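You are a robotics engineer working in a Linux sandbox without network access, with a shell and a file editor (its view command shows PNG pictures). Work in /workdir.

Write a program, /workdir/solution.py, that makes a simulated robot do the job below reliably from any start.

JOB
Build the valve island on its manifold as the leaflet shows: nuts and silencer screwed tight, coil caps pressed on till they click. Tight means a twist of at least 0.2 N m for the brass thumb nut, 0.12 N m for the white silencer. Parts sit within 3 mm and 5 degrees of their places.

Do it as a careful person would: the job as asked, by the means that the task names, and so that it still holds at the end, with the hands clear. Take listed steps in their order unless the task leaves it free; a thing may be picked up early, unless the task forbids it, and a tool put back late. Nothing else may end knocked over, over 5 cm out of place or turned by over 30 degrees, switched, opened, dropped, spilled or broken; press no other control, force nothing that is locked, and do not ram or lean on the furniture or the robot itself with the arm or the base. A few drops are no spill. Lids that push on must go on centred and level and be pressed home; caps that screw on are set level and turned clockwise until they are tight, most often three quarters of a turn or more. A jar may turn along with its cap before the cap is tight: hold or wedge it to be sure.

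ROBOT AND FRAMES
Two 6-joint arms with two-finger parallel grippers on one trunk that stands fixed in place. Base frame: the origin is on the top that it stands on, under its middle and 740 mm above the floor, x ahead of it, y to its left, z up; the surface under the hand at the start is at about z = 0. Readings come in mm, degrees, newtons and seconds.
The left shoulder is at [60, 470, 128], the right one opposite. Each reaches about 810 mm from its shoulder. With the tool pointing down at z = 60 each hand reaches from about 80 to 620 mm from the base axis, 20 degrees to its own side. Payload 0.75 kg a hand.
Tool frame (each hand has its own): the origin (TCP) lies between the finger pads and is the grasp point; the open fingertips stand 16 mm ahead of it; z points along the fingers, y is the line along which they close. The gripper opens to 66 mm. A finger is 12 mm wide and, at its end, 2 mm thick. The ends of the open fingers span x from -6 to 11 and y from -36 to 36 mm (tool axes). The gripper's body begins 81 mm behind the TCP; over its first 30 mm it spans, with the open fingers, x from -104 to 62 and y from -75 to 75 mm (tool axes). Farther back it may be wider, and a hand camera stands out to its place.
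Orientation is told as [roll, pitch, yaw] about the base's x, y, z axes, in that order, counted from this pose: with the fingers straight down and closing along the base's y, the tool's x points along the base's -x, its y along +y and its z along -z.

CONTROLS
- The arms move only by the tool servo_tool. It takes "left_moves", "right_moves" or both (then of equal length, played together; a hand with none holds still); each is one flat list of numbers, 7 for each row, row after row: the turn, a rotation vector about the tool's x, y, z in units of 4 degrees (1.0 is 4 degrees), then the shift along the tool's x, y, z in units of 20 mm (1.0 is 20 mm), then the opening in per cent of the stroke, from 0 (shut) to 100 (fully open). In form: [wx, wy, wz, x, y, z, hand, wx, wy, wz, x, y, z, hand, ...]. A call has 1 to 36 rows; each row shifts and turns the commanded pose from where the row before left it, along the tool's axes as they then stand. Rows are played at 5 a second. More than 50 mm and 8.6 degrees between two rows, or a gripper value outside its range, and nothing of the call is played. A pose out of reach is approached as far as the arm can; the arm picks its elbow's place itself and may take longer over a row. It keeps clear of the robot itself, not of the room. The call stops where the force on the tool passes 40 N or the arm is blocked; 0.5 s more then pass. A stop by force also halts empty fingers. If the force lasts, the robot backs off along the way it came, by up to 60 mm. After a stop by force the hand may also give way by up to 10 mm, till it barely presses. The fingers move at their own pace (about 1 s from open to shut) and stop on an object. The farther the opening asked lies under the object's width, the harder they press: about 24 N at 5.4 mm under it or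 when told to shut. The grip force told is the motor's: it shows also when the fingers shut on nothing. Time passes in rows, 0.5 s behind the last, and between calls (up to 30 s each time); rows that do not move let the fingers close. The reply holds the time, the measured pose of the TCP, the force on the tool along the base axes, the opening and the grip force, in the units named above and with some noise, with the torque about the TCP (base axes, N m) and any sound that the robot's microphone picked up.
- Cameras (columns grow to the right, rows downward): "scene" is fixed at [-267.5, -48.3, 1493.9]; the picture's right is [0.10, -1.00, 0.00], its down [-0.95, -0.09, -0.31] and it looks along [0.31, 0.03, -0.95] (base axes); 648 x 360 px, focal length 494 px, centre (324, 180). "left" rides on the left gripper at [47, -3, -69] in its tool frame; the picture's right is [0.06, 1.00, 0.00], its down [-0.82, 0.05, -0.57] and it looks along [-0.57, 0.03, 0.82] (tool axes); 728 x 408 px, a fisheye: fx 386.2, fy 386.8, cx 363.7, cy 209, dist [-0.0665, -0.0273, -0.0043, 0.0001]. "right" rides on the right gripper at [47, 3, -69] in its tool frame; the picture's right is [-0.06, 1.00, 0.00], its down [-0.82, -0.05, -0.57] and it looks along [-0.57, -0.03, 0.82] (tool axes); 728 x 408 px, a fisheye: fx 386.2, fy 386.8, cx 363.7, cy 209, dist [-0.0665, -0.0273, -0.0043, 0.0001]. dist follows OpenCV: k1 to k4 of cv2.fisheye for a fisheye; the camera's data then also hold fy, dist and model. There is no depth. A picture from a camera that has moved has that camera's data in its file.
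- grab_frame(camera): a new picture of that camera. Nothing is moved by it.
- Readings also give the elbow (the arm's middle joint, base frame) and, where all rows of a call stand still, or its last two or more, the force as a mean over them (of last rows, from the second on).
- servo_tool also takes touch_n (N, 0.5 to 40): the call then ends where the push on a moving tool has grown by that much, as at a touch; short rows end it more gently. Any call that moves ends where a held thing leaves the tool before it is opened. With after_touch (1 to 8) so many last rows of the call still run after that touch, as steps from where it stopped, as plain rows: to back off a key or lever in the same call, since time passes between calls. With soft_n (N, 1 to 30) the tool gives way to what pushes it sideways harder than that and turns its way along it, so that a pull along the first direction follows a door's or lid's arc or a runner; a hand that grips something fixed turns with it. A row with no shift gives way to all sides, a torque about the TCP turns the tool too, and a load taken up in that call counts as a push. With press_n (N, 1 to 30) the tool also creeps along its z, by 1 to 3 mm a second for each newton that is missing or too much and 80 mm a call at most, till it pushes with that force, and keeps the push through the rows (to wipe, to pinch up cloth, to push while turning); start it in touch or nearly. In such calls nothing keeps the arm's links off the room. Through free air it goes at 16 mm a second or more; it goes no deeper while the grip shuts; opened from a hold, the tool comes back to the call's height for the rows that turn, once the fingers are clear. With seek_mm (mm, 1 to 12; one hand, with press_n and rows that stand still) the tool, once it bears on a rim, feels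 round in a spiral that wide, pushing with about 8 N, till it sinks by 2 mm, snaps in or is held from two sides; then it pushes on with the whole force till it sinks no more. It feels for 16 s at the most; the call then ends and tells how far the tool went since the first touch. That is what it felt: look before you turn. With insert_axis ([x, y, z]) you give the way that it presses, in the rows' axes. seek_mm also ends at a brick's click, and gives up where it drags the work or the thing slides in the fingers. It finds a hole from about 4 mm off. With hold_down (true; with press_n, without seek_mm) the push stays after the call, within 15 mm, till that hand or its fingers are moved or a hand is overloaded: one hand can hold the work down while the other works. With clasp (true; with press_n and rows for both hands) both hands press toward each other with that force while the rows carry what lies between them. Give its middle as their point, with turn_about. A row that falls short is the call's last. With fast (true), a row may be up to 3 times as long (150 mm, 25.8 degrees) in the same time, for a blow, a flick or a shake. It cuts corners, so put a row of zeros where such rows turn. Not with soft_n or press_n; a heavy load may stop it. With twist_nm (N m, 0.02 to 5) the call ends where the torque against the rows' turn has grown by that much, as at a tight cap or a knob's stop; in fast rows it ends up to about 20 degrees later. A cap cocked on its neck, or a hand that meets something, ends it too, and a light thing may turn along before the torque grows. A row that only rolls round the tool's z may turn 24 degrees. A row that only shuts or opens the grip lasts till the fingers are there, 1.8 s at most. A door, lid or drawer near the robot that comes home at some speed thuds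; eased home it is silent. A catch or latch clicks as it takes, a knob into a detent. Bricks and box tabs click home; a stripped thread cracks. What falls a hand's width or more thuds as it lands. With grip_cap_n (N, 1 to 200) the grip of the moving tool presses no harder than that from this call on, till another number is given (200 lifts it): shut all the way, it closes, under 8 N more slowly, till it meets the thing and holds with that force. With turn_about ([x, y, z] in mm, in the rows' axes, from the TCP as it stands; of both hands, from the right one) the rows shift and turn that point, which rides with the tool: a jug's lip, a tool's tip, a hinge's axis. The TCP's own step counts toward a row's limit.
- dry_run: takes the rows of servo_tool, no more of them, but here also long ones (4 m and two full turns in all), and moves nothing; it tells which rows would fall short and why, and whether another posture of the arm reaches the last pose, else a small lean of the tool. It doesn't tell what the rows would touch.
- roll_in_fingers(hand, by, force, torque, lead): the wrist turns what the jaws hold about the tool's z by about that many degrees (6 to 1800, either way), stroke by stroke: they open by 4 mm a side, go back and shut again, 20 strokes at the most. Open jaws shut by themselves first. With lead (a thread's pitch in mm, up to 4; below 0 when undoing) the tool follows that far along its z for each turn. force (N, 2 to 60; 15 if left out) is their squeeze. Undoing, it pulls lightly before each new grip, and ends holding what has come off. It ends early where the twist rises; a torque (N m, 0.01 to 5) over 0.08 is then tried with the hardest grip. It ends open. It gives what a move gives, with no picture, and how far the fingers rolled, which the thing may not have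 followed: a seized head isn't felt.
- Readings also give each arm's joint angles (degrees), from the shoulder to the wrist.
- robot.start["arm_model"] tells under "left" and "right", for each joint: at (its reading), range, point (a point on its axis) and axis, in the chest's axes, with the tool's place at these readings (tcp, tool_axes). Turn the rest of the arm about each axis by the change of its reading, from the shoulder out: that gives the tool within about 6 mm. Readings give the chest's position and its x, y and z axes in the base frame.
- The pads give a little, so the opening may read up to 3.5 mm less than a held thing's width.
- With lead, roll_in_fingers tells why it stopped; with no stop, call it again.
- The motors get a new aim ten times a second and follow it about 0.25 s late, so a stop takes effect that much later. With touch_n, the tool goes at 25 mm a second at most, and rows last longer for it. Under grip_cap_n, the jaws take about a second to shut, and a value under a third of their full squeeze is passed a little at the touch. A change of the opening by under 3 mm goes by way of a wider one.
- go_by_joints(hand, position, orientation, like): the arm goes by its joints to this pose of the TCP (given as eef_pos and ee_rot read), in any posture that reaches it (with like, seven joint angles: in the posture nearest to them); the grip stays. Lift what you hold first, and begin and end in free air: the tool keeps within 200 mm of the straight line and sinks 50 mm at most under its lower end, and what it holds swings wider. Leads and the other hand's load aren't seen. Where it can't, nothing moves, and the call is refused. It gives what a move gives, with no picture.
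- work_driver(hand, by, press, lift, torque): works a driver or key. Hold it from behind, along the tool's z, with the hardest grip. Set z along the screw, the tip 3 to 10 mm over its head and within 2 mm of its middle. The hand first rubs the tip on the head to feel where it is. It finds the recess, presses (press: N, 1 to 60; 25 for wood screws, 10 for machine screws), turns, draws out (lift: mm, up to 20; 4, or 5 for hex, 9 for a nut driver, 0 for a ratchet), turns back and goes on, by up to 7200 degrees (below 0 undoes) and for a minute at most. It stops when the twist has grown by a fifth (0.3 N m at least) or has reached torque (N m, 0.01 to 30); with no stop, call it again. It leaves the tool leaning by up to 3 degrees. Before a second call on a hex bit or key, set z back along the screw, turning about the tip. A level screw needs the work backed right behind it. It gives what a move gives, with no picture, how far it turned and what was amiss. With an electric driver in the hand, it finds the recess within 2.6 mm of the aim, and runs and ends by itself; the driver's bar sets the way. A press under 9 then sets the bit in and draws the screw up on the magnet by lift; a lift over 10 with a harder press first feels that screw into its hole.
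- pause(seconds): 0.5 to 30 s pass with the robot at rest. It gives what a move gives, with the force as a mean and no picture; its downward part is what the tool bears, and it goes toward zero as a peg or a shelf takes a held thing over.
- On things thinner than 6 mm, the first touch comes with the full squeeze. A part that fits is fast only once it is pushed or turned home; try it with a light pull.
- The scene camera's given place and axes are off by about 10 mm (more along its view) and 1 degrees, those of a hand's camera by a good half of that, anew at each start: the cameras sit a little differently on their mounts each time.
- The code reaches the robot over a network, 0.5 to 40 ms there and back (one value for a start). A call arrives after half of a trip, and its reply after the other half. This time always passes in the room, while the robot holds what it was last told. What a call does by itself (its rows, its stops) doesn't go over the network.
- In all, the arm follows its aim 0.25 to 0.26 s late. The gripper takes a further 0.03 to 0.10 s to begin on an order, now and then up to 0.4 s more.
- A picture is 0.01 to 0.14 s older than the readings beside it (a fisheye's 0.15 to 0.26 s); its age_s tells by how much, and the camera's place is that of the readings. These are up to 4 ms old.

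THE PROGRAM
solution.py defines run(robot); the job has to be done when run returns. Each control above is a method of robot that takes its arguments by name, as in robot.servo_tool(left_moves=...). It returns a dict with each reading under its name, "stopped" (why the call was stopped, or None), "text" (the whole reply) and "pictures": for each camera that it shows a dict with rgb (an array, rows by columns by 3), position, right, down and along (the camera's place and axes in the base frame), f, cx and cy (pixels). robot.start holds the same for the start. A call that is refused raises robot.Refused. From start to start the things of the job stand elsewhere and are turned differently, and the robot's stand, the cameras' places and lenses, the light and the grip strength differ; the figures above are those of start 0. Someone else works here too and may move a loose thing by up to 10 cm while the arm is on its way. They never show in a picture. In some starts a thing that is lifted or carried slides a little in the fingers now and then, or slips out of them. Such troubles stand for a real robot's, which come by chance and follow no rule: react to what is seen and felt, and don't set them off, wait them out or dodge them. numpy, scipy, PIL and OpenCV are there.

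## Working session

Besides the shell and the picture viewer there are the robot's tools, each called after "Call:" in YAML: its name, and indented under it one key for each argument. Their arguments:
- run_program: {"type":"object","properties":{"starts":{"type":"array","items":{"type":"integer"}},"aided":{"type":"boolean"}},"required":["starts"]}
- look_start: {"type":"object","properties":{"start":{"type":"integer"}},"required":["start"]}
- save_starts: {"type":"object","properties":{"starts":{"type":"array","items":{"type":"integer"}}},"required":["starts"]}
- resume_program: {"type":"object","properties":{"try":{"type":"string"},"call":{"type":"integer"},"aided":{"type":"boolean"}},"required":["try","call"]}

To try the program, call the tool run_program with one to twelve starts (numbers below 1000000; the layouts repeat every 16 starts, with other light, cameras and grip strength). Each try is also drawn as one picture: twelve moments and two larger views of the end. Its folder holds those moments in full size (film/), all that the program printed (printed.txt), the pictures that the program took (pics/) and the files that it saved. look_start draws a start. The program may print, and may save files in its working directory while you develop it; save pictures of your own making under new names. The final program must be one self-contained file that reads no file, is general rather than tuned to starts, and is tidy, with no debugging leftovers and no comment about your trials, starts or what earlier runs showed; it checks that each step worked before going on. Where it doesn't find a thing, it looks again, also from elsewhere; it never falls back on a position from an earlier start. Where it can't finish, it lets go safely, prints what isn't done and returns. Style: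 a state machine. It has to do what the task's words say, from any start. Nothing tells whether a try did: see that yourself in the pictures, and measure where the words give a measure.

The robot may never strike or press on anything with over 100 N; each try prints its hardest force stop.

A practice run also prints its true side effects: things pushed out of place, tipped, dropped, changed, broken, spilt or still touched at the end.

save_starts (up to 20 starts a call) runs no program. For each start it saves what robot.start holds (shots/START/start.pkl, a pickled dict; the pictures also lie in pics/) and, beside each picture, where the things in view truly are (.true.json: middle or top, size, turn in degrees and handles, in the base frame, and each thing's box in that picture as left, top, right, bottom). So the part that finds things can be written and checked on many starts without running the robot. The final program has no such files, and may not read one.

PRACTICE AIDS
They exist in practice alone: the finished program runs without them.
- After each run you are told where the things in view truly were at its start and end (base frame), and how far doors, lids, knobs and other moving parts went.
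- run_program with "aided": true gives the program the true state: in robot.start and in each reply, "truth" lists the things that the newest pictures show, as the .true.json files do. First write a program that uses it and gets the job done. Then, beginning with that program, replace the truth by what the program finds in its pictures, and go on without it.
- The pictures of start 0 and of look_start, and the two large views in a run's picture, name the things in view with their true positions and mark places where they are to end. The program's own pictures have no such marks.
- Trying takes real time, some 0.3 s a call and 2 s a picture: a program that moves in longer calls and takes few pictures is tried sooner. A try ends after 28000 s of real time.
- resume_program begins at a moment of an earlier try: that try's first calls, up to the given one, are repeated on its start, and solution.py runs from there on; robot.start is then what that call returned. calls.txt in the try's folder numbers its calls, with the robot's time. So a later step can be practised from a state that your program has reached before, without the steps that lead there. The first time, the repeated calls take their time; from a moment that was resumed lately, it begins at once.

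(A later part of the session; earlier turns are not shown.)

```bash
cd /workdir && ls && wc -l src/*.py
```

```text
__pycache__
build.py
cam0.py
collect6.py
dev.py
devtail.py
exp1.py
fake.py
fit0.py
lib0.py
logs.py
off.py
old
pics
runs
shots
show.py
solution.py
src
src_014
src_017
st.py
start0
t1.py
t10.py
t11.py
t12.py
t13.py
t14.py
t15.py
t16.py
t17.py
t2.py
t3.py
t4.py
t5.py
t6.py
t7.py
t8.py
t9.py
tq.sh
tr.sh
up.py
v
x_dry.py
  141 src/a_geometry.py
  324 src/b_shapes.py
  357 src/c_vision.py
  176 src/d_arm.py
  196 src/e_plan.py
  466 src/f_job.py
 1660 total
```

```bash
cd /workdir && cat src/a_geometry.py src/b_shapes.py
```

```text
"""Builds the valve island of the leaflet with two arms and their hand cameras.

Lengths are in mm, angles in radians unless a name says degrees, poses are 4 x 4 matrices. The joint
readings are some degrees off, so each arm is first calibrated on the manifold; "world" poses are poses in
the frame that both arms then share. A state machine fetches, fits, fastens and checks one part after another.
"""
import functools
import itertools
from dataclasses import dataclass, field

import cv2
import numpy as np
from scipy.optimize import least_squares
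from scipy.spatial.transform import Rotation

cv2.setNumThreads(1)
DEG = np.pi / 180


# ------------------------------------------------------------------------------------------------ geometry

def shift(x=0.0, y=0.0, z=0.0):
    pose = np.eye(4)
    pose[:3, 3] = x, y, z
    return pose


def turn(axis, angle):
    """The turn about the x (0), y (1) or z (2) axis."""
    pose, i, j = np.eye(4), (axis + 1) % 3, (axis + 2) % 3
    pose[i, i] = pose[j, j] = np.cos(angle)
    pose[j, i], pose[i, j] = np.sin(angle), -np.sin(angle)
    return pose


def from_vector(vector):
    """The pose with this rotation vector (first three numbers) and position (last three)."""
    pose = shift(*vector[3:])
    pose[:3, :3] = cv2.Rodrigues(np.array(vector[:3], float))[0]
    return pose


def to_vector(pose):
    return np.r_[Rotation.from_matrix(pose[:3, :3]).as_rotvec(), pose[:3, 3]]


def inverse(pose):
    back = np.eye(4)
    back[:3, :3] = pose[:3, :3].T
    back[:3, 3] = -back[:3, :3] @ pose[:3, 3]
    return back


def apply(pose, points):
    return np.asarray(points, float) @ pose[:3, :3].T + pose[:3, 3]


def heading(pose):
    return np.arctan2(pose[1, 0], pose[0, 0])


def tilt(pose):
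    return np.arccos(np.clip(pose[2, 2], -1, 1))


def level(pose):
    return shift(*pose[:3, 3]) @ turn(2, heading(pose))


def apart(a, b):
    """The level distance between two poses."""
    return np.hypot(*(a[:2, 3] - b[:2, 3]))


def straight_way(start, end, step):
    """The poses after start up to end, at most step mm and step degrees apart."""
    move = to_vector(inverse(start) @ end)
    count = 1 + int(max(np.linalg.norm(move[:3]) / DEG, np.linalg.norm(move[3:])) / step)
    return [start @ from_vector(move * k / count) for k in range(1, count + 1)]


def spread(turns_deg, shifts):
    """Six standard deviations for a pose, from one or three for its turns and for its shifts."""
    return np.r_[np.broadcast_to(turns_deg, 3) * DEG, np.broadcast_to(shifts, 3)]


def grid(*axes):
    """All triples from three lists of numbers."""
    return np.stack(np.meshgrid(*axes, indexing="ij"), -1).reshape(-1, 3)


def steps(limit, step):
    return np.arange(-(limit // step), limit // step + 1) * step


DOWN = turn(1, np.pi)


def tool_pose(position, yaw=0.0, pitch=0.0):
    """Fingers down; the camera looks along yaw, and a pitch leans the fingertips toward its side."""
    return shift(*position) @ turn(2, yaw) @ turn(1, pitch) @ DOWN


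# ---------------------------------------------------------------------------------------------- kinematics

SHOULDERS = {"left": np.array([60.0, 470.0, 128.0]), "right": np.array([60.0, -470.0, 128.0])}
UPPER_ARM, ELBOW_BEND, FOREARM, HAND = 305.86, 11.227 * DEG, 300.0, 199.7
JOINT_RANGE = np.array([[-170, -95, 24, -100, 10, -168], [170, 66, 172, 100, 122, 168]]) * DEG


def forward(side, q):
    """The tool's pose at these joint angles."""
    elbow = shift(*SHOULDERS[side]) @ turn(2, q[0]) @ turn(1, q[1] + ELBOW_BEND) @ shift(z=UPPER_ARM)
    wrist = elbow @ turn(1, q[2] - ELBOW_BEND - np.pi / 2) @ shift(x=FOREARM)
    return wrist @ turn(0, q[3]) @ turn(1, q[4]) @ turn(0, q[5]) @ turn(1, np.pi / 2) @ shift(z=HAND)


def joints_for(side, tool):
    """The joint angles for this pose of the tool; the arm is stretched where the pose is too far."""
    wrist = tool[:3, 3] - HAND * tool[:3, 2] - SHOULDERS[side]
    reach = min(np.linalg.norm(wrist), UPPER_ARM + FOREARM - 1e-6)
    at_shoulder = np.arccos((UPPER_ARM ** 2 + reach ** 2 - FOREARM ** 2) / (2 * UPPER_ARM * reach))
    at_elbow = np.arccos((UPPER_ARM ** 2 + FOREARM ** 2 - reach ** 2) / (2 * UPPER_ARM * FOREARM))
    waist = np.arctan2(wrist[1], wrist[0])
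    shoulder = np.arctan2(np.hypot(*wrist[:2]), wrist[2]) - at_shoulder - ELBOW_BEND
    elbow = np.pi - at_elbow + ELBOW_BEND
    rest = turn(1, np.pi / 2 - shoulder - elbow) @ turn(2, -waist) @ tool @ turn(1, -np.pi / 2)
    return np.array([waist, shoulder, elbow, np.arctan2(rest[1, 0], -rest[2, 0]),
                     np.arccos(np.clip(rest[0, 0], -1, 1)), np.arctan2(rest[0, 1], rest[0, 2])])


def tool_reading(reply, side):
    pose = shift(*reply[side + "_eef_pos"])
    pose[:3, :3] = Rotation.from_euler("xyz", reply[side + "_ee_rot"], degrees=True).as_matrix()
    return pose @ DOWN


def camera_reading(data):
    pose = shift(*data["position"])
    pose[:3, :3] = Rotation.from_matrix(np.c_[data["right"], data["down"], data["along"]]).as_matrix()
    return pose
from a_geometry import *


# -------------------------------------------------------------------------------------------------- shapes

# How the colour changes from inside a thing to outside it.
TONES = {"any": (0, 0, 0), "dark": (0.58, 0.58, 0.58), "light": (-0.58, -0.58, -0.58), "green": (1, -1, 0),
         "yellow": (-0.5, -0.5, 1), "brass": (-1, 0, 1)}
UP = np.array([0.0, 0.0, 1.0])


class Shape:
    """Boxes and upright posts, with points along the edges that a camera may see of them.

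    Each edge point has six vectors: its place, the edge's direction, the normals of the two faces that meet
    there, the way out of the thing and the tone.
    """

    def __init__(self, step=1.0):
        """Straight edges get a point every step, round ones every mm."""
        self.step, self.boxes, self.posts, self.edges = step, [], [], np.zeros((0, 6, 3))

    def members(self, pose):
        """The (shape, pose) pairs that may hide this one's edges."""
        return [(self, pose)] if self.boxes or self.posts else []

    def line(self, start, end, face, other, out, tone):
        start, end = np.array(start, float), np.array(end, float)
        count = max(2, round(np.linalg.norm(end - start) / self.step))
        places = start + np.outer((np.arange(count) + 0.5) / count, end - start)
        rows = np.broadcast_arrays(places, (end - start) / np.linalg.norm(end - start), face, other, out, TONES[tone])
        self.edges = np.r_[self.edges, np.stack(rows, 1)]
        return self

    def rim(self, x, y, z, radius, tone, facing=1, wall=0):
        """A level circle; without a wall it is the mouth of a hole."""
        count = max(12, round(2 * np.pi * radius))
        angles = np.arange(count) * 2 * np.pi / count
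        out = np.c_[np.cos(angles), np.sin(angles), 0 * angles]
        rows = np.broadcast_arrays(out * radius + (x, y, z), np.cross(UP, out), facing * UP, wall * out,
                                   out + wall * facing * UP, TONES[tone])
        self.edges = np.r_[self.edges, np.stack(rows, 1)]
        return self

    def box(self, xs, ys, zs, tone=None):
        ends, axes = np.array([xs, ys, zs], float).T, np.eye(3)
        self.boxes.append(ends)
        for a, i, j in itertools.product(range(3), (0, 1), (0, 1)) if tone else ():
            b, c = (a + 1) % 3, (a + 2) % 3
            corners = ends.copy()
            corners[:, b], corners[:, c] = ends[i, b], ends[j, c]
            face, other = (2 * i - 1) * axes[b], (2 * j - 1) * axes[c]
            self.line(*corners, face, other, face + other, tone)
        return self

    def post(self, x, y, zs, radius, tone=None, rims=(True, True)):
        self.posts.append((np.array([x, y], float), zs, radius, tone))
        for z, facing, wanted in zip(zs, (-1, 1), rims):
            if tone and wanted:
                self.rim(x, y, z, radius, tone, facing, wall=1)
        return self

    def edges_from(self, eye):
        """Place, direction, way out and tone of the edge points that face this eye."""
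        place, along, face, other, out, tone = self.edges.transpose(1, 0, 2)
        first, second = ((eye - place) * face).sum(1) > 0, ((eye - place) * other).sum(1) > 0
        rows = [np.stack([place, along, out, tone * (first != second)[:, None]], 1)[first | second]]
        for centre, zs, radius, tone in self.posts:
            way = eye[:2] - centre
            if tone and np.hypot(*way) > 1.3 * radius:
                heights = np.arange(zs[0] + self.step / 2, zs[1], self.step)
                for sign in (-1, 1):
                    angle = np.arctan2(way[1], way[0]) + sign * np.arccos(radius / np.hypot(*way))
                    out = np.array([np.cos(angle), np.sin(angle), 0])
                    places = np.r_[centre, 0] + radius * out + np.outer(heights, UP)
                    rows.append(np.stack(np.broadcast_arrays(places, UP, out, TONES[tone]), 1))
        return np.concatenate(rows)

    def solids(self):
        """The boxes' low and high corners; the posts' middles, feet, tops and radii."""
        boxes = np.reshape(self.boxes, (-1, 2, 3))
        posts = np.reshape([(*centre, *zs, radius) for centre, zs, radius, _ in self.posts], (-1, 5))
        return boxes[:, 0], boxes[:, 1], posts[:, :2], *posts[:, 2:].T

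    def bounds(self):
        """The middle and half the size of a box round the solids."""
        lows, highs, middles, feet, tops, radii = self.solids
        corners = np.r_[lows, highs, np.c_[middles - radii[:, None], feet], np.c_[middles + radii[:, None], tops]]
        return (corners.min(0) + corners.max(0)) / 2, np.ptp(corners, axis=0) / 2

    def hides(self, eye, points, grow):
        """Which points lie behind or inside the solids, seen from the eye."""
        lows, highs, middles, feet, tops, radii = self.solids
        rays = points - eye + 1e-9
        a, b = (lows - grow - eye) / rays[:, None], (highs + grow - eye) / rays[:, None]
        square, starts = (rays[:, :2] ** 2).sum(1, keepdims=True), eye[:2] - middles
        nearest = -rays[:, :2] @ starts.T / square
        half = np.sqrt(np.maximum(nearest ** 2 - ((starts ** 2).sum(1) - (radii + grow) ** 2) / square, 0))
        c, d = (feet - grow - eye[2]) / rays[:, 2:], (tops + grow - eye[2]) / rays[:, 2:]
        enter = np.hstack([np.minimum(a, b).max(2), np.maximum(nearest - half, np.minimum(c, d))])
        leave = np.hstack([np.maximum(a, b).min(2), np.minimum(nearest + half, np.maximum(c, d))])
        return ((leave > enter) & (enter < 1) & (leave > 0)).any(1)

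    def distance(self, points):
        """How far each point is from the solids; below zero inside them."""
        lows, highs, middles, feet, tops, radii = self.solids
        points = points[:, None]
        beside = np.linalg.norm(points[..., :2] - middles, axis=2) - radii
        above = np.maximum(feet - points[..., 2], points[..., 2] - tops)
        beyond = np.hstack([np.maximum(lows - points, points - highs), np.dstack([beside, above, beside - 1e3])])
        return (np.linalg.norm(np.maximum(beyond, 0), axis=2) + np.minimum(beyond.max(2), 0)).min(1)


class Group:
    """Several (shape, pose) pairs that are looked for as one."""

    def __init__(self, things):
        self.things = things

    def members(self, pose):
        return [(shape, pose @ own) for shape, own in self.things]

    def edges_from(self, eye):
        parts = [(shape.edges_from(apply(inverse(pose), eye)), pose) for shape, pose in self.things]
        return np.concatenate([np.hstack([apply(pose, rows[:, :1]), rows[:, 1:3] @ pose[:3, :3].T, rows[:, 3:]])
                               for rows, pose in parts])


# The world's origin is on the table under the manifold's middle, with x toward its back and y to the left.
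DECK = 32.0
STATIONS = (72.0, 24.0, -24.0, -72.0)
STUD_X, STUD_Y, STUD_SHOULDER, STUD_TOP = -22.0, 120.0, DECK + 26.3, DECK + 50.0
EXHAUST = (27.0, -120.0)
DOWEL_TOP = DECK + 10.7
PLATE_HEIGHT, VALVE_HEIGHT, TUBE_X, TUBE_TOP, COIL_HEIGHT, BAR_HEIGHT = 4.0, 23.0, 17.0, 63.0, 30.0, 8.0


def manifold_shape():
    shape = Shape(4).box((-44.9, 44.9), (-144.8, 144.8), (0, DECK), "dark").rim(*EXHAUST, DECK, 6.5, "dark")
    shape.box((-60, -45), (-90, 90), (8, 24)).box((-15, 15), (-170, 170), (0, 7))
    for y in STATIONS:
        for x in (-14, 0, 14):
            shape.rim(x, y, DECK + 0.3, 3.27, "dark")
        for x in (-28, 28):
            shape.post(x, y, (DECK, DOWEL_TOP), 2.5)
    for y in (-STUD_Y, STUD_Y):
        shape.post(STUD_X, y, (DECK, STUD_SHOULDER), 6.9, "any", rims=(False, True))
        shape.post(STUD_X, y, (STUD_SHOULDER, STUD_TOP), 2.9, "any", rims=(False, False))
    return shape


def plate_shape():
    shape = Shape().box((-34.85, 34.85), (-12.9, 12.9), (0.5, PLATE_HEIGHT - 0.5), "green")
    for x, radius in ((-28, 3.17), (-14, 4.1), (0, 4.1), (14, 4.1), (28, 3.17)):
        shape.rim(x, 0, PLATE_HEIGHT - 0.5, radius, "any")
    return shape


def valve_shape():
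    shape = Shape().box((-34.75, 34.75), (-12.8, 12.8), (0, VALVE_HEIGHT), "any")
    shape.box((32.2, 34.75), (-12.8, 12.8), (VALVE_HEIGHT, 26), "any")
    shape.post(TUBE_X, 0, (VALVE_HEIGHT, TUBE_TOP - 2), 4.47, "any", rims=(True, False))
    return shape.rim(TUBE_X, 0, TUBE_TOP - 0.6, 3.6, "any")


def coil_shape():
    shape = Shape().box((-13.87, 13.87), (-12.87, 12.87), (0, COIL_HEIGHT), "dark").rim(0, 0, COIL_HEIGHT, 5.2, "dark")
    shape.box((-17.9, -13.87), (-8.8, 8.8), (8.3, 25.9), "dark")
    for y in (-5, 5):
        shape.box((-24.9, -17.9), (y - 0.4, y + 0.4), (16.3, 22), "brass")
    return shape


def bar_shape():
    shape = Shape(5).box((-133.9, 133.9), (-7.93, 7.93), (0.2, BAR_HEIGHT - 0.2), "any")
    return shape.rim(-STUD_Y, 0, BAR_HEIGHT, 3.55, "any").rim(STUD_Y, 0, BAR_HEIGHT, 3.55, "any")


def cap_shape():
    return Shape().post(0, 0, (0, 12.2), 9.47, "yellow").post(0, 0, (12.2, 14), 8.05).rim(0, 0, 14, 8.05, "any")


def nut_shape():
    shape = Shape().post(0, 0, (0, 6.5), 7).post(0, 0, (6.5, 15), 12.55, "brass", rims=(True, False))
    return shape.post(0, 0, (15, 15.8), 11.8).rim(0, 0, 15.8, 12.1, "any").rim(0, 0, 15.8, 3.35, "any")


def silencer_shape():
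    shape = Shape().post(0, 0, (0, 10), 6).post(0, 0, (10, 17), 11.4)
    return shape.post(0, 0, (17, 49.6), 11.47, "any").rim(0, 0, 51.1, 9.9, "any")


def leaflet_shape():
    """The board in its own plane: x runs up it from the middle of its foot."""
    shape = Shape(4).box((0, 297), (-211, 211), (-4, 0))
    for start, end, out in (((0, -210), (0, 210), (-1, 0, 0)), ((0, 210), (297, 210), (0, 1, 0)),
                            ((0, -210), (297, -210), (0, -1, 0))):
        shape.line((*start, 0), (*end, 0), UP, 0, out, "light")
    return shape


def robot_shape():
    """The mast, and the room that the robot keeps free round the arms' feet, in its base frame."""
    shape = Shape().post(-10, 0, (0, 45), 50).post(-10, 0, (45, 100), 38).post(-15, 0, (100, 700), 22)
    for x, y, _ in SHOULDERS.values():
        shape.post(x, y, (0, 92), 100).post(x, y, (92, 170), 55)
    return shape


def finger_shape(width):
    """Three sharp edges of each finger, in the tool's frame."""
    shape = Shape()
    for sign in (-1, 1):
        y = sign * width / 2
        for start, end, out in (((9, y, 16), (-1, y, 16), UP),
                                ((-1.8, y + sign * 0.15, 14), (-15.6, y + sign * 4, -23.5), (-1, 0, 0)),
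                                ((9.2, y + sign * 2.7, 14), (14, y + sign * 13.5, -10.5), (1, sign, 0))):
            shape.line(start, end, -UP, 0, out, "dark")
    return shape


def finger_corners(width, sign, z):
    """The corners of a cut through one finger, in the tool's frame."""
    back = 16 - z
    return [(x, sign * (width / 2 + y), z) for x in (-1.2 - 0.37 * back, 9 + 0.2 * back)
            for y in (0.1 * back, 2 + 0.44 * back)]


@functools.lru_cache
def hand_points(width):
    """Points over the fingers, their rail, the two camera cases and the wrist, in the tool's frame."""
    boxes = [((-22, 22), (-77, 77), (-104, -79)), ((22, 60), (-11, 11), (-91, -71)),
             ((-112, -38), (-22, 22), (-138, -90)), ((-38, 38), (-38, 38), (-220, -104))]
    points = [grid(*(np.linspace(low, high, (high - low) // 18 + 2) for low, high in box)) for box in boxes]
    for sign, back in itertools.product((-1, 1), (0, 4, 9, 15, 22, 30, 39, 49, 60, 72)):
        ys = sign * (width / 2 + np.linspace(0.1 * back, min(2 + 0.44 * back, 28), 2 + back // 25))
        points.append(grid(np.linspace(-1.2 - 0.37 * back, 9 + 0.27 * back, 3 + back // 12), ys, [16 - back]))
    return np.concatenate(points)


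def clearance(points, things, limit=20.0):
    """How near the points come to any of these (shape, pose) pairs, up to the limit."""
    for shape, pose in things:
        (middle, half), local = shape.bounds, apply(inverse(pose), points)
        near = local[(np.abs(local - middle) < half + max(limit, 0)).all(1)]
        limit = min(limit, shape.distance(near).min()) if len(near) else limit
    return limit


MANIFOLD, LEAFLET, ROBOT = manifold_shape(), leaflet_shape(), robot_shape()
LEAFLET_LEAN = shift(z=4) @ turn(1, -61 * DEG)
TABLE = np.array([[-415.0, -590.0], [365.0, 590.0]])

# Colours against the table's grey: the ranges of red, green and blue as shares of the greatest, and of that.
COLOURS = {"green": ((0, 0.78), (1, 1), (0, 0.85), (0.25, 9)), "blue": ((0, 0.75), (0, 0.9), (1, 1), (0.3, 9)),
           "yellow": ((0.88, 1), (0.85, 1), (0, 0.62), (0.4, 9)), "brass": ((0.95, 1), (0.6, 1), (0, 0.78), (0.3, 9)),
           "white": ((0.85, 1), (0.85, 1), (0.8, 1), (1.05, 9)), "grey": ((0.85, 1), (0.85, 1), (0.85, 1), (0.62, 9)),
           "black": ((0.8, 1), (0.8, 1), (0.8, 1), (0, 0.85)), "steel": ((0.93, 1), (0.85, 1), (0.75, 1), (0.2, 1.3))}


@dataclass(eq=False)
class Kind:
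    """A kind of part. Its frame is at its foot, with x along its length; the fingers close along its y."""
    name: str
    count: int
    shape: Shape
    colour: str
    length: float
    width: float
    top: float
    ends: int  # How many turns about z leave it alike; 0 if it is round.
    patches: list  # Where its top shows its colour.
    hold: float  # How far over its foot the fingertips take it.
    entry: float  # How far over its seat it first meets what guides it.
    places: tuple = (0,)  # Where along it the fingertips may take it.
    leans: tuple = (0, -15, 15)  # The hand's pitches in degrees with which it can be fitted.
    rest: float = 0.0  # How far over the table it may lie.
    short: float = 0.0  # How far over its seat it may stop before it is let go, screwed or pressed.
    twist: float = 0.0  # The twist in N m that makes it tight.
    squeeze: float = 200.0  # The most that the fingers press while they turn it; they slip before its thread strips.

    def points(self):
        """Points over its solids."""
        middle, half = self.shape.bounds
        points = middle + grid(*(np.linspace(-size, size, int(size / 3) + 2) for size in half))
        return points[self.shape.distance(points) < 2]


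RING = [(np.cos(a), np.sin(a)) for a in np.arange(8) * np.pi / 4]
VALVE_TOP = list(itertools.product(range(-28, 9, 6), (-8, 0, 8)))
PLATE = Kind("seal plate", 4, plate_shape(), "green", 70, 26, PLATE_HEIGHT, 2,
             list(itertools.product(range(-28, 29, 7), (-8.5, 8.5))), hold=-1, entry=11, rest=14, short=3.5)
BLUE_VALVE = Kind("blue valve", 2, valve_shape(), "blue", 70, 26, VALVE_HEIGHT, 1, VALVE_TOP,
                  hold=10, entry=8, places=(0, -6, 8, -14))
SILVER_VALVE = Kind("silver valve", 2, valve_shape(), "grey", 70, 26, VALVE_HEIGHT, 1, VALVE_TOP,
                    hold=10, entry=8, places=(0, -6, 8, -14))
BAR = Kind("clamp bar", 1, bar_shape(), "steel", 268, 16, BAR_HEIGHT, 2, [(x, 0) for x in range(-108, 109, 9)],
           hold=0.5, entry=STUD_TOP - DECK - PLATE_HEIGHT - VALVE_HEIGHT, leans=(-10,), rest=4)
NUT = Kind("brass nut", 2, nut_shape(), "brass", 25, 25, 16, 0, [(8 * x, 8 * y) for x, y in RING],
           hold=5, entry=15, places=(-4,), short=6, twist=0.2)
SILENCER = Kind("silencer", 1, silencer_shape(), "white", 23, 23, 51, 0, [(5 * x, 5 * y) for x, y in RING],
                hold=35, entry=8, places=(-4,), short=3.5, twist=0.12, squeeze=20)
COIL = Kind("coil", 4, coil_shape(), "black", 28, 26, COIL_HEIGHT, 1, [(9 * x, 9 * y) for x, y in RING],
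            hold=13, entry=TUBE_TOP - VALVE_HEIGHT)
CAP = Kind("coil cap", 4, cap_shape(), "yellow", 19, 19, 14, 0, [(0, 0)] + [(3 * x, 3 * y) for x, y in RING],
           hold=3, entry=10, short=3)
KINDS = (PLATE, BLUE_VALVE, CAP, NUT, BAR, COIL, SILENCER, SILVER_VALVE)


def leaflet_steps():
    """The kinds of part and their seats in the world, in the leaflet's order."""
    plate_top = DECK + PLATE_HEIGHT
    valve_top = plate_top + VALVE_HEIGHT
    valves = (BLUE_VALVE, SILVER_VALVE, SILVER_VALVE, BLUE_VALVE)
    return [*((PLATE, shift(0, y, DECK)) for y in STATIONS),
            *((kind, shift(0, y, plate_top)) for kind, y in zip(valves, STATIONS)),
            (BAR, shift(STUD_X, 0, valve_top) @ turn(2, np.pi / 2)),
            *((NUT, shift(STUD_X, y, valve_top + BAR_HEIGHT)) for y in (STUD_Y, -STUD_Y)),
            (SILENCER, shift(*EXHAUST, DECK - 8)),
            *((COIL, shift(TUBE_X, y, valve_top)) for y in STATIONS),
            *((CAP, shift(TUBE_X, y, valve_top + COIL_HEIGHT)) for y in STATIONS)]
```

```bash
cd /workdir && cat src/c_vision.py
```

```text
from b_shapes import *


# -------------------------------------------------------------------------------------------------- vision

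class Picture:
    """A picture of a hand's fisheye camera, with the camera's pose and the pixels that show no finger."""

    def __init__(self, data, pose, mount, width, grey=150.0):
        self.rgb, self.pose, self.grey, self.kept_slopes = data["rgb"], pose, grey, {}
        self.focal, self.centre, self.bend = np.array([data["f"], data["fy"]]), (data["cx"], data["cy"]), data["dist"]
        self.smooth = cv2.GaussianBlur(self.rgb.astype(np.float32), (0, 0), 0.8)
        self.clear = np.zeros(self.rgb.shape[:2], np.uint8)
        cv2.circle(self.clear, tuple(map(int, self.centre)), 352, 1, -1)
        self.clear[:3], self.clear[-3:] = 0, 0
        for sign, z in itertools.product((-1, 1), np.arange(16, -56, -8)) if mount is not None else ():
            corners = finger_corners(width, sign, z) + finger_corners(width, sign, z - 8)
            outline = cv2.convexHull(self.project(apply(pose @ inverse(mount), corners)).astype(np.int32))
            cv2.fillConvexPoly(self.clear, outline, 0)
            cv2.polylines(self.clear, [outline], True, 0, 7)

    @property
    def eye(self):
        return self.pose[:3, 3]

    def project(self, points):
        local = (points - self.eye) @ self.pose[:3, :3]
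        radius = np.hypot(local[..., 0], local[..., 1]) + 1e-9
        angle = np.minimum(np.arctan2(radius, local[..., 2]), 1.3)
        square, k = angle * angle, self.bend
        scale = angle * (1 + square * (k[0] + square * (k[1] + square * (k[2] + square * k[3])))) / radius
        return local[..., :2] * scale[..., None] * self.focal + self.centre

    def shows(self, pixels):
        return read_at(self.clear, pixels, cv2.INTER_NEAREST) > 0

    def colours(self, points):
        """The colours at these places against the table's grey, and which of the places are in view."""
        pixels = self.project(points)
        return (read_at(self.smooth, pixels) / self.grey).astype(np.float32), self.shows(pixels)

    def slopes(self, blur):
        """How the blurred colours change across and down the picture."""
        if blur not in self.kept_slopes:
            soft = cv2.GaussianBlur(self.smooth, (0, 0), blur)
            self.kept_slopes = {blur: [cv2.Sobel(soft, -1, *way) / 8 * self.clear[..., None] for way in ((1, 0), (0, 1))]}
        return self.kept_slopes[blur]

    def hidden(self, points, things, grow):
        """Which points lie behind any of these (shape, pose) pairs."""
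        behind = np.zeros(len(points), bool)
        if len(points) and things:
            middle = points.mean(0)
            sight, size = middle - self.eye, np.linalg.norm(points - middle, axis=1).max() + grow
            for shape, pose in things:
                centre, half = shape.bounds
                way = apply(pose, centre) - self.eye
                if np.linalg.norm(way - sight * min(1, way @ sight / (sight @ sight))) < np.linalg.norm(half) + size:
                    back = inverse(pose)
                    behind |= shape.hides(apply(back, self.eye), apply(back, points), grow)
        return behind

    def edge_rows(self, shape, pose, others=(), every=1):
        """The shape's edge points that are in view, in its own frame."""
        rows = shape.edges_from(apply(inverse(pose), self.eye))[::every]
        rows = rows[self.shows(self.project(apply(pose, rows[:, 0])))]
        places = apply(pose, rows[:, 0])
        return rows[~(self.hidden(places, shape.members(pose), -0.25) | self.hidden(places, others, 0.3))]

    def trace(self, rows, pose):
        """The places of these edge points, their pixels, their outward normals in the picture and their tones."""
        places = apply(pose, rows[:, :1] + 0.1 * rows[:, :3] * [[0], [1], [1]])
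        pixels, along, out = self.project(places).transpose(1, 0, 2)
        normals = (along - pixels)[:, ::-1] * (1, -1)
        normals /= np.linalg.norm(normals, axis=1, keepdims=True) + 1e-12
        normals[(normals * (out - pixels)).sum(1) < 0] *= -1
        return places[:, 0], pixels, normals, rows[:, 3]

    def edges(self, shape, pose, others=(), every=1):
        return self.trace(self.edge_rows(shape, pose, others, every), pose)

    def nearest_edges(self, pixels, normals, tones, reach):
        """How far along each normal the likeliest edge of that tone lies, and how sharp it is (0 to 1)."""
        steps = np.arange(-reach - 1.5, reach + 1.6, 0.5)
        colours = read_at(self.smooth, pixels[:, None] + normals[:, None] * steps[:, None], cv2.INTER_CUBIC)
        rise = toned(colours[:, 2:] - colours[:, :-2], tones[:, None])
        before, at, after, steps = rise[:, :-2], rise[:, 1:-1], rise[:, 2:], steps[2:-2]
        sharp = np.where((at > before) & (at >= after) & (at > 1.5), at / (np.abs(at) + 8), 0)
        best = np.arange(len(at)), (sharp * np.exp(-(steps / reach) ** 2)).argmax(1)
        bend = np.minimum(before[best] - 2 * at[best] + after[best], -1e-6)
        return np.where(sharp[best] > 0, steps[best[1]] + 0.25 * (before - after)[best] / bend, 0), sharp[best]


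def read_at(image, pixels, mode=cv2.INTER_LINEAR):
    if pixels.size == 0:
        return np.zeros(pixels.shape[:-1] + image.shape[2:], image.dtype)
    grid = pixels.astype(np.float32).reshape(-1, pixels.shape[-2], 2)
    return cv2.remap(image, grid, None, mode).reshape(pixels.shape[:-1] + image.shape[2:])


def toned(change, tones, plain=1.0):
    """A colour change measured along the tone, or its size where there is no tone."""
    return np.where(tones.any(-1), (change * tones).sum(-1), plain * np.linalg.norm(change, axis=-1))


@dataclass
class Fit:
    """A pose, what the edges say of it (an information matrix in its own axes) and the share of them found."""
    pose: np.ndarray
    information: np.ndarray
    support: float
    points: int


def fit(views, pose, doubt, others=(), reaches=(6, 4, 3, 2, 2), about=None):
    """Moves the pose till the shapes' edges lie on those of the pictures; views are (picture, shape) pairs.

    doubt holds the standard deviations of the pose's departure from about (by default, where it starts).
    """
    about, prior = pose if about is None else about, np.diag(1 / doubt ** 2)
    for count, reach in enumerate(reaches):
        if count % 3 == 0:
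            in_view = [(picture, picture.edge_rows(shape, pose, others)) for picture, shape in views]
        rows = []
        for picture, edge_rows in in_view:
            places, pixels, normals, tones = picture.trace(edge_rows, pose)
            pulls = ((picture.project(places + 0.01 * pose[:3, :3].T[:, None]) - pixels) * normals).sum(2).T / 0.01
            if len(places):
                rows.append(np.c_[np.cross(apply(inverse(pose), places), pulls), pulls,
                                  np.stack(picture.nearest_edges(pixels, normals, tones, reach), 1)])
        if not rows:
            return Fit(pose, np.zeros((6, 6)), 0.0, 0)
        rows = np.concatenate(rows)
        slopes, gaps, sharp = rows[:, :6], rows[:, 6], rows[:, 7]
        departure, step = to_vector(inverse(about) @ pose), np.zeros(6)
        for scale in np.maximum(reach / np.arange(2, 6), 0.5):
            weights = sharp / (1 + ((gaps - slopes @ step) / scale) ** 2) ** 2 / (2 * scale) ** 2
            information = slopes.T @ (slopes * weights[:, None])
            step = np.linalg.solve(information + prior, slopes.T @ (weights * gaps) - prior @ departure)
        pose = pose @ from_vector(step)
    found = (np.abs(gaps - slopes @ step) < 1) * np.minimum(2 * sharp, 1)
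    return Fit(pose, information, found.mean(), len(found))


def scan(views, poses, offsets, blur, others=(), every=2):
    """For each pose, the offset that lays the shapes best on the pictures' edges: (score, pose), best first."""
    results = []
    for pose in poses:
        total, count = np.zeros(len(offsets)), 1
        for picture, shape in views:
            across, down = picture.slopes(blur)
            places, _, normals, tones = picture.edges(shape, pose, others, every)
            pixels = picture.project(places + offsets[:, None])
            rise = toned(read_at(across, pixels) * normals[:, :1] + read_at(down, pixels) * normals[:, 1:], tones, 0.5)
            total, count = total + (rise / (np.abs(rise) + 2)).sum(1), count + len(places)
        results.append((total.max() / count, shift(*offsets[total.argmax()]) @ pose))
    return sorted(results, key=lambda result: -result[0])


def adjoint(pose):
    """Carries a small turn and shift from the pose's axes into those that it is given in."""
    matrix = np.kron(np.eye(2), pose[:3, :3])
    matrix[3:, :3] = np.cross(pose[:3, 3], pose[:3, :3].T).T
    return matrix


def find_manifold(picture):
    """Searches the middle of the table, in a picture whose pose is only roughly known."""
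    views = [(picture, MANIFOLD)]
    starts = scan(views, [shift(x=320) @ turn(2, yaw * DEG) for yaw in steps(24, 3)],
                  grid(steps(140, 5), steps(140, 5), [0]), blur=2.5, every=5)
    return max((fit(views, pose, spread(5, 30), reaches=(14, 12, 10, 8, 6, 4, 3, 2, 2)) for _, pose in starts[:3]),
               key=lambda found: found.support)


def find_leaflet(pictures):
    """The pose of the board, which leans back behind the manifold, and how well it matches (0 to 1)."""
    views = [(picture, LEAFLET) for picture in pictures]
    poses = [shift(x=150) @ turn(2, yaw * DEG) @ LEAFLET_LEAN for yaw in steps(12, 1.5)]
    score, pose = scan(views, poses, grid(steps(60, 3), steps(120, 6), [0]), blur=3, every=4)[0]
    return pose, score


def has_colour(colours, name):
    most = colours.max(-1, keepdims=True)
    values, (low, high) = np.concatenate([colours / (most + 1e-9), most], -1), np.transpose(COLOURS[name])
    return ((values >= low - 1e-4) & (values <= high + 1e-4)).all(-1)


def outline_scores(picture, kind, points, scale):
    """How well the outline and colour of the kind's top show round each point of a square grid, and at what yaw."""
    colours, seen = picture.colours(points)
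    coloured = has_colour(colours, kind.colour) & seen
    layers = np.dstack([np.log(colours + 0.05), coloured]).astype(np.float32)
    layers[~seen, :3] = np.nan
    long, wide, middle = kind.length / scale, kind.width / scale, (len(points) - 1) / 2
    best, best_yaw = np.zeros((2, *seen.shape), np.float32)
    span = 1 if not kind.ends else 90 if kind.length < 1.2 * kind.width else 180
    for yaw in np.arange(0, span, min(12, 900 / kind.length)) if coloured.sum() > 0.3 * long * wide else ():
        rotate = cv2.getRotationMatrix2D((middle, middle), -yaw, 1)
        turned = cv2.warpAffine(layers, rotate, seen.shape)
        score = cv2.blur(turned[..., 3], (round(0.7 * wide), round(0.8 * long)))
        for way, half, size in ((0, long / 2, (round(0.7 * wide), 1)), (1, wide / 2, (1, round(0.8 * long)))):
            change = cv2.transform(cv2.absdiff(np.roll(turned, 1, way), np.roll(turned, -1, way)), np.c_[1.0, 1, 1, 0])
            cv2.patchNaNs(change, 0)
            side = cv2.blur(change / (change + 0.3), size)
            ends = np.roll(side, round(half), way) * np.roll(side, -round(half), way)
            score *= np.sqrt(np.maximum(ends, 0))
        score = cv2.warpAffine(score, rotate, seen.shape, flags=cv2.WARP_INVERSE_MAP + cv2.INTER_LINEAR)
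        best_yaw[score > best] = yaw * DEG
        best = np.maximum(best, score)
    return best, best_yaw, seen


def spot(pictures, kind, others, near=None):
    """Poses where the pictures agree that such a part may stand, best first; near a place, if one is given."""
    scale, radius = 3.0 if kind.length > 50 else 2.0, 370 if near is None else 200
    size = np.r_[np.ptp(TABLE, axis=0) / scale + 1].astype(int)
    total, views, best, best_yaw = np.zeros((4, *size), np.float32)
    axis = steps(radius, scale)
    for picture in pictures:
        middle = np.round(((picture.eye if near is None else near)[:2] - TABLE[0]) / scale).astype(int)
        x, y = TABLE[0] + scale * middle
        points = grid(x + axis, y + axis, [kind.top + kind.rest]).reshape(len(axis), len(axis), 3)
        score, yaw, seen = outline_scores(picture, kind, points, scale)
        coarse = points[::5, ::5]
        free = ~picture.hidden(coarse.reshape(-1, 3), others, -4).reshape(coarse.shape[:2])
        seen &= cv2.resize(free.astype(np.uint8), seen.shape, interpolation=cv2.INTER_NEAREST) > 0
        weight = cv2.erode(seen.astype(np.float32), np.ones((round(20 / scale),) * 2))
        weight *= (np.hypot(*np.meshgrid(axis, axis)) < radius) / np.linalg.norm(points - picture.eye, axis=2) ** 3
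        onto_table = np.c_[np.eye(2), middle[::-1] - len(axis) // 2]
        score, yaw, weight = (cv2.warpAffine(layer, onto_table, size[::-1], flags=cv2.INTER_NEAREST)
                              for layer in (score, yaw, weight))
        total += weight * cv2.GaussianBlur(cv2.dilate(score, np.ones((3, 3))), (3, 3), 0)
        views += weight
        best_yaw = np.where(weight * score ** 3 > best, yaw, best_yaw)
        best = np.maximum(best, weight * score ** 3)
    score = total / (views + 0.2 / 400 ** 3)
    peaks = np.argwhere((score > 0.12) & (score == cv2.dilate(score, np.ones((9, 9)))))
    found = [(score[i, j], shift(*TABLE[0] + (scale * i, scale * j), kind.rest) @ turn(2, best_yaw[i, j])) for i, j in peaks]
    return sorted(found, key=lambda result: -result[0])


def spot_bar(pictures, others):
    """Poses where a dark ridge of the bar's size crosses the table, best first."""
    axis = steps(660, 3)
    points = grid(axis, axis, [BAR_HEIGHT]).reshape(len(axis), len(axis), 3)
    on_table = ((points[..., :2] > TABLE[0]) & (points[..., :2] < TABLE[1])).all(2)
    shade, nearest = np.full(on_table.shape, np.nan, np.float32), np.full(on_table.shape, 550.0)
    for picture in pictures:
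        colours, seen = picture.colours(points)
        distance = np.linalg.norm(points - picture.eye, axis=2)
        seen &= on_table & (distance < nearest)
        seen[seen] = ~picture.hidden(points[seen], others, 3)
        shade[seen], nearest[seen] = np.log(colours[seen].mean(1) + 0.05), distance[seen]
    found, middle = [], (len(axis) - 1) / 2
    for yaw in np.arange(0, 180, 1.5):
        turned = cv2.warpAffine(shade, cv2.getRotationMatrix2D((middle, middle), -yaw, 1), shade.shape)
        beside, inside = ([np.roll(turned, way * cells, 1) for way in (-1, 1)] for cells in (5, 1))
        ridge = np.minimum(*beside) - np.maximum(*inside)
        score = cv2.blur(np.nan_to_num(ridge / (np.abs(ridge) + 0.1)), (3, round(BAR.length / 3)))
        i, j = np.unravel_index(score.argmax(), score.shape)
        found.append((score[i, j], turn(2, yaw * DEG) @ shift(axis[i], axis[j], BAR.rest)))
    return sorted(found, key=lambda result: -result[0])


def coloured_share(picture, kind, pose, others=()):
    """The share of the part's top, where that is in view, that has the kind's colour."""
    points = apply(pose, [(x, y, kind.top + 0.5) for x, y in kind.patches])
    colours, seen = picture.colours(points)
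    seen &= ~picture.hidden(points, [(kind.shape, pose), *others], 0)
    return has_colour(colours[seen], kind.colour).sum() / max(seen.sum(), 0.4 * len(points))


def examine(pictures, kind, pose, others, slack=6.0):
    """Fits a loose part that stands within slack of this pose. Its support counts its colour too."""
    views = [(picture, kind.shape) for picture in pictures]
    if kind is BAR:
        poses = [pose @ turn(2, yaw * DEG) @ turn(1, pitch * DEG) for yaw in steps(3, 1) for pitch in steps(2.5, 2.5)]
        offsets = grid(steps(3 * slack, 3), steps(slack + 4, 1.25), steps(4, 4))
        starts = [start @ shift(z=4) @ turn(0, roll * DEG) @ shift(z=-4) for roll in (0, -28, 28)
                  for _, start in scan(views, poses, offsets @ level(pose)[:3, :3].T, 1.2, others, every=3)[:2]]
    else:
        swing = min((slack + 4) / kind.length, 0.4) if kind.ends else 0
        poses = [pose @ turn(2, yaw) for yaw in steps(swing, 0.08)]
        starts = [scan(views, poses, grid(steps(slack, 1.2), steps(slack, 1.2), [0]), 1.5, others, every=3)[0][1]]
    doubt = spread((3, 2, 3) if kind is BAR else (0.4, 0.4, 5), (5, 5, 6 if kind.rest else 2))
    found = max((fit(views, start, doubt, others, reaches=(5, 3, 2, 2)) for start in starts),
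                key=lambda each: each.support - 0.12 * tilt(each.pose))
    share = max((coloured_share(picture, kind, found.pose, others) for picture in pictures), default=0)
    found.support *= min(1.0, share / 0.7)
    return found


def identify(pictures, kind, pose, others):
    """Examines the part each way round that the outline of its top allows, and takes the likeliest."""
    count = 4 if kind is COIL else 2 if kind.ends == 1 else 1
    fits = [examine(pictures, kind, pose @ turn(2, 2 * np.pi * k / count), others) for k in range(count)]
    return max(fits, key=lambda each: (each.support - 0.4) * each.points)


class Calibration:
    """Where an arm's tool and camera truly are in the world, given its joint readings."""

    DOUBT = np.r_[np.array([30, 0.5, 0.5, 4, 4, 4]) * DEG, 1000, 1000, 15]
    WOBBLE = spread(0.12, 0.35)

    def __init__(self, side, told_mount):
        self.side, self.told_mount, self.seen_mount = side, told_mount, told_mount
        self.sightings, self.grey = [], 150.0
        self.adopt(np.zeros(15))

    def adopt(self, values):
        """The values: the base's yaw, five joint offsets, the base's place, the camera's move on its mount."""
        self.values, self.offsets = values, np.r_[0, values[1:6]]
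        self.base = shift(*values[6:9]) @ turn(2, values[0])
        self.mount = from_vector(values[9:]) @ self.seen_mount

    def tool(self, q):
        return self.base @ forward(self.side, q + self.offsets)

    def joints(self, tool):
        return joints_for(self.side, inverse(self.base) @ tool) - self.offsets

    def joints_in(self, data):
        return joints_for(self.side, camera_reading(data) @ inverse(self.told_mount))

    def picture(self, data, width):
        return Picture(data, self.tool(self.joints_in(data)) @ self.mount, self.mount, width, self.grey)

    def see_fingers(self, shots):
        """Finds the camera's place on the tool from (picture data, opening) pairs."""
        views = [(Picture(data, self.told_mount, None, width), finger_shape(width)) for data, width in shots]
        start = scan(views, [np.eye(4)], grid(steps(12, 1), steps(12, 1), steps(24, 2)), blur=2.5, every=4)[0][1]
        found = fit(views, start, spread(0.6, 8), reaches=(10, 8, 6, 4, 3, 2, 2))
        self.seen_mount = inverse(found.pose) @ self.told_mount
        self.adopt(self.values)
        return found.support > 0.6

    def see_manifold(self, data, picture, found):
        """Adds a view in which the manifold was found, and fits the values to all such views."""
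        camera = inverse(found.pose) @ picture.pose
        carry = adjoint(inverse(camera))
        covariance = carry @ np.linalg.inv(found.information + np.diag(1 / spread(5, 30) ** 2)) @ carry.T
        weights = np.linalg.inv(np.linalg.cholesky(covariance + np.diag(self.WOBBLE ** 2)))
        if not self.sightings:
            base = inverse(shift(*found.pose[:2, 3]) @ turn(2, heading(found.pose)))
            self.adopt(np.r_[heading(base), np.zeros(5), base[:3, 3], np.zeros(6)])
        self.sightings.append((self.joints_in(data), camera, weights))

        def misfit(values):
            self.adopt(values)
            gaps = [w @ to_vector(inverse(self.tool(q) @ self.mount) @ seen) for q, seen, w in self.sightings]
            return np.concatenate([*gaps, values[:9] / self.DOUBT, values[9:] / spread(0.3, 0.25)])

        scale = np.r_[[DEG] * 6, [4] * 3, spread(1, 4)]
        self.adopt(least_squares(misfit, self.values, loss="soft_l1", x_scale=scale, ftol=1e-4).x)
```

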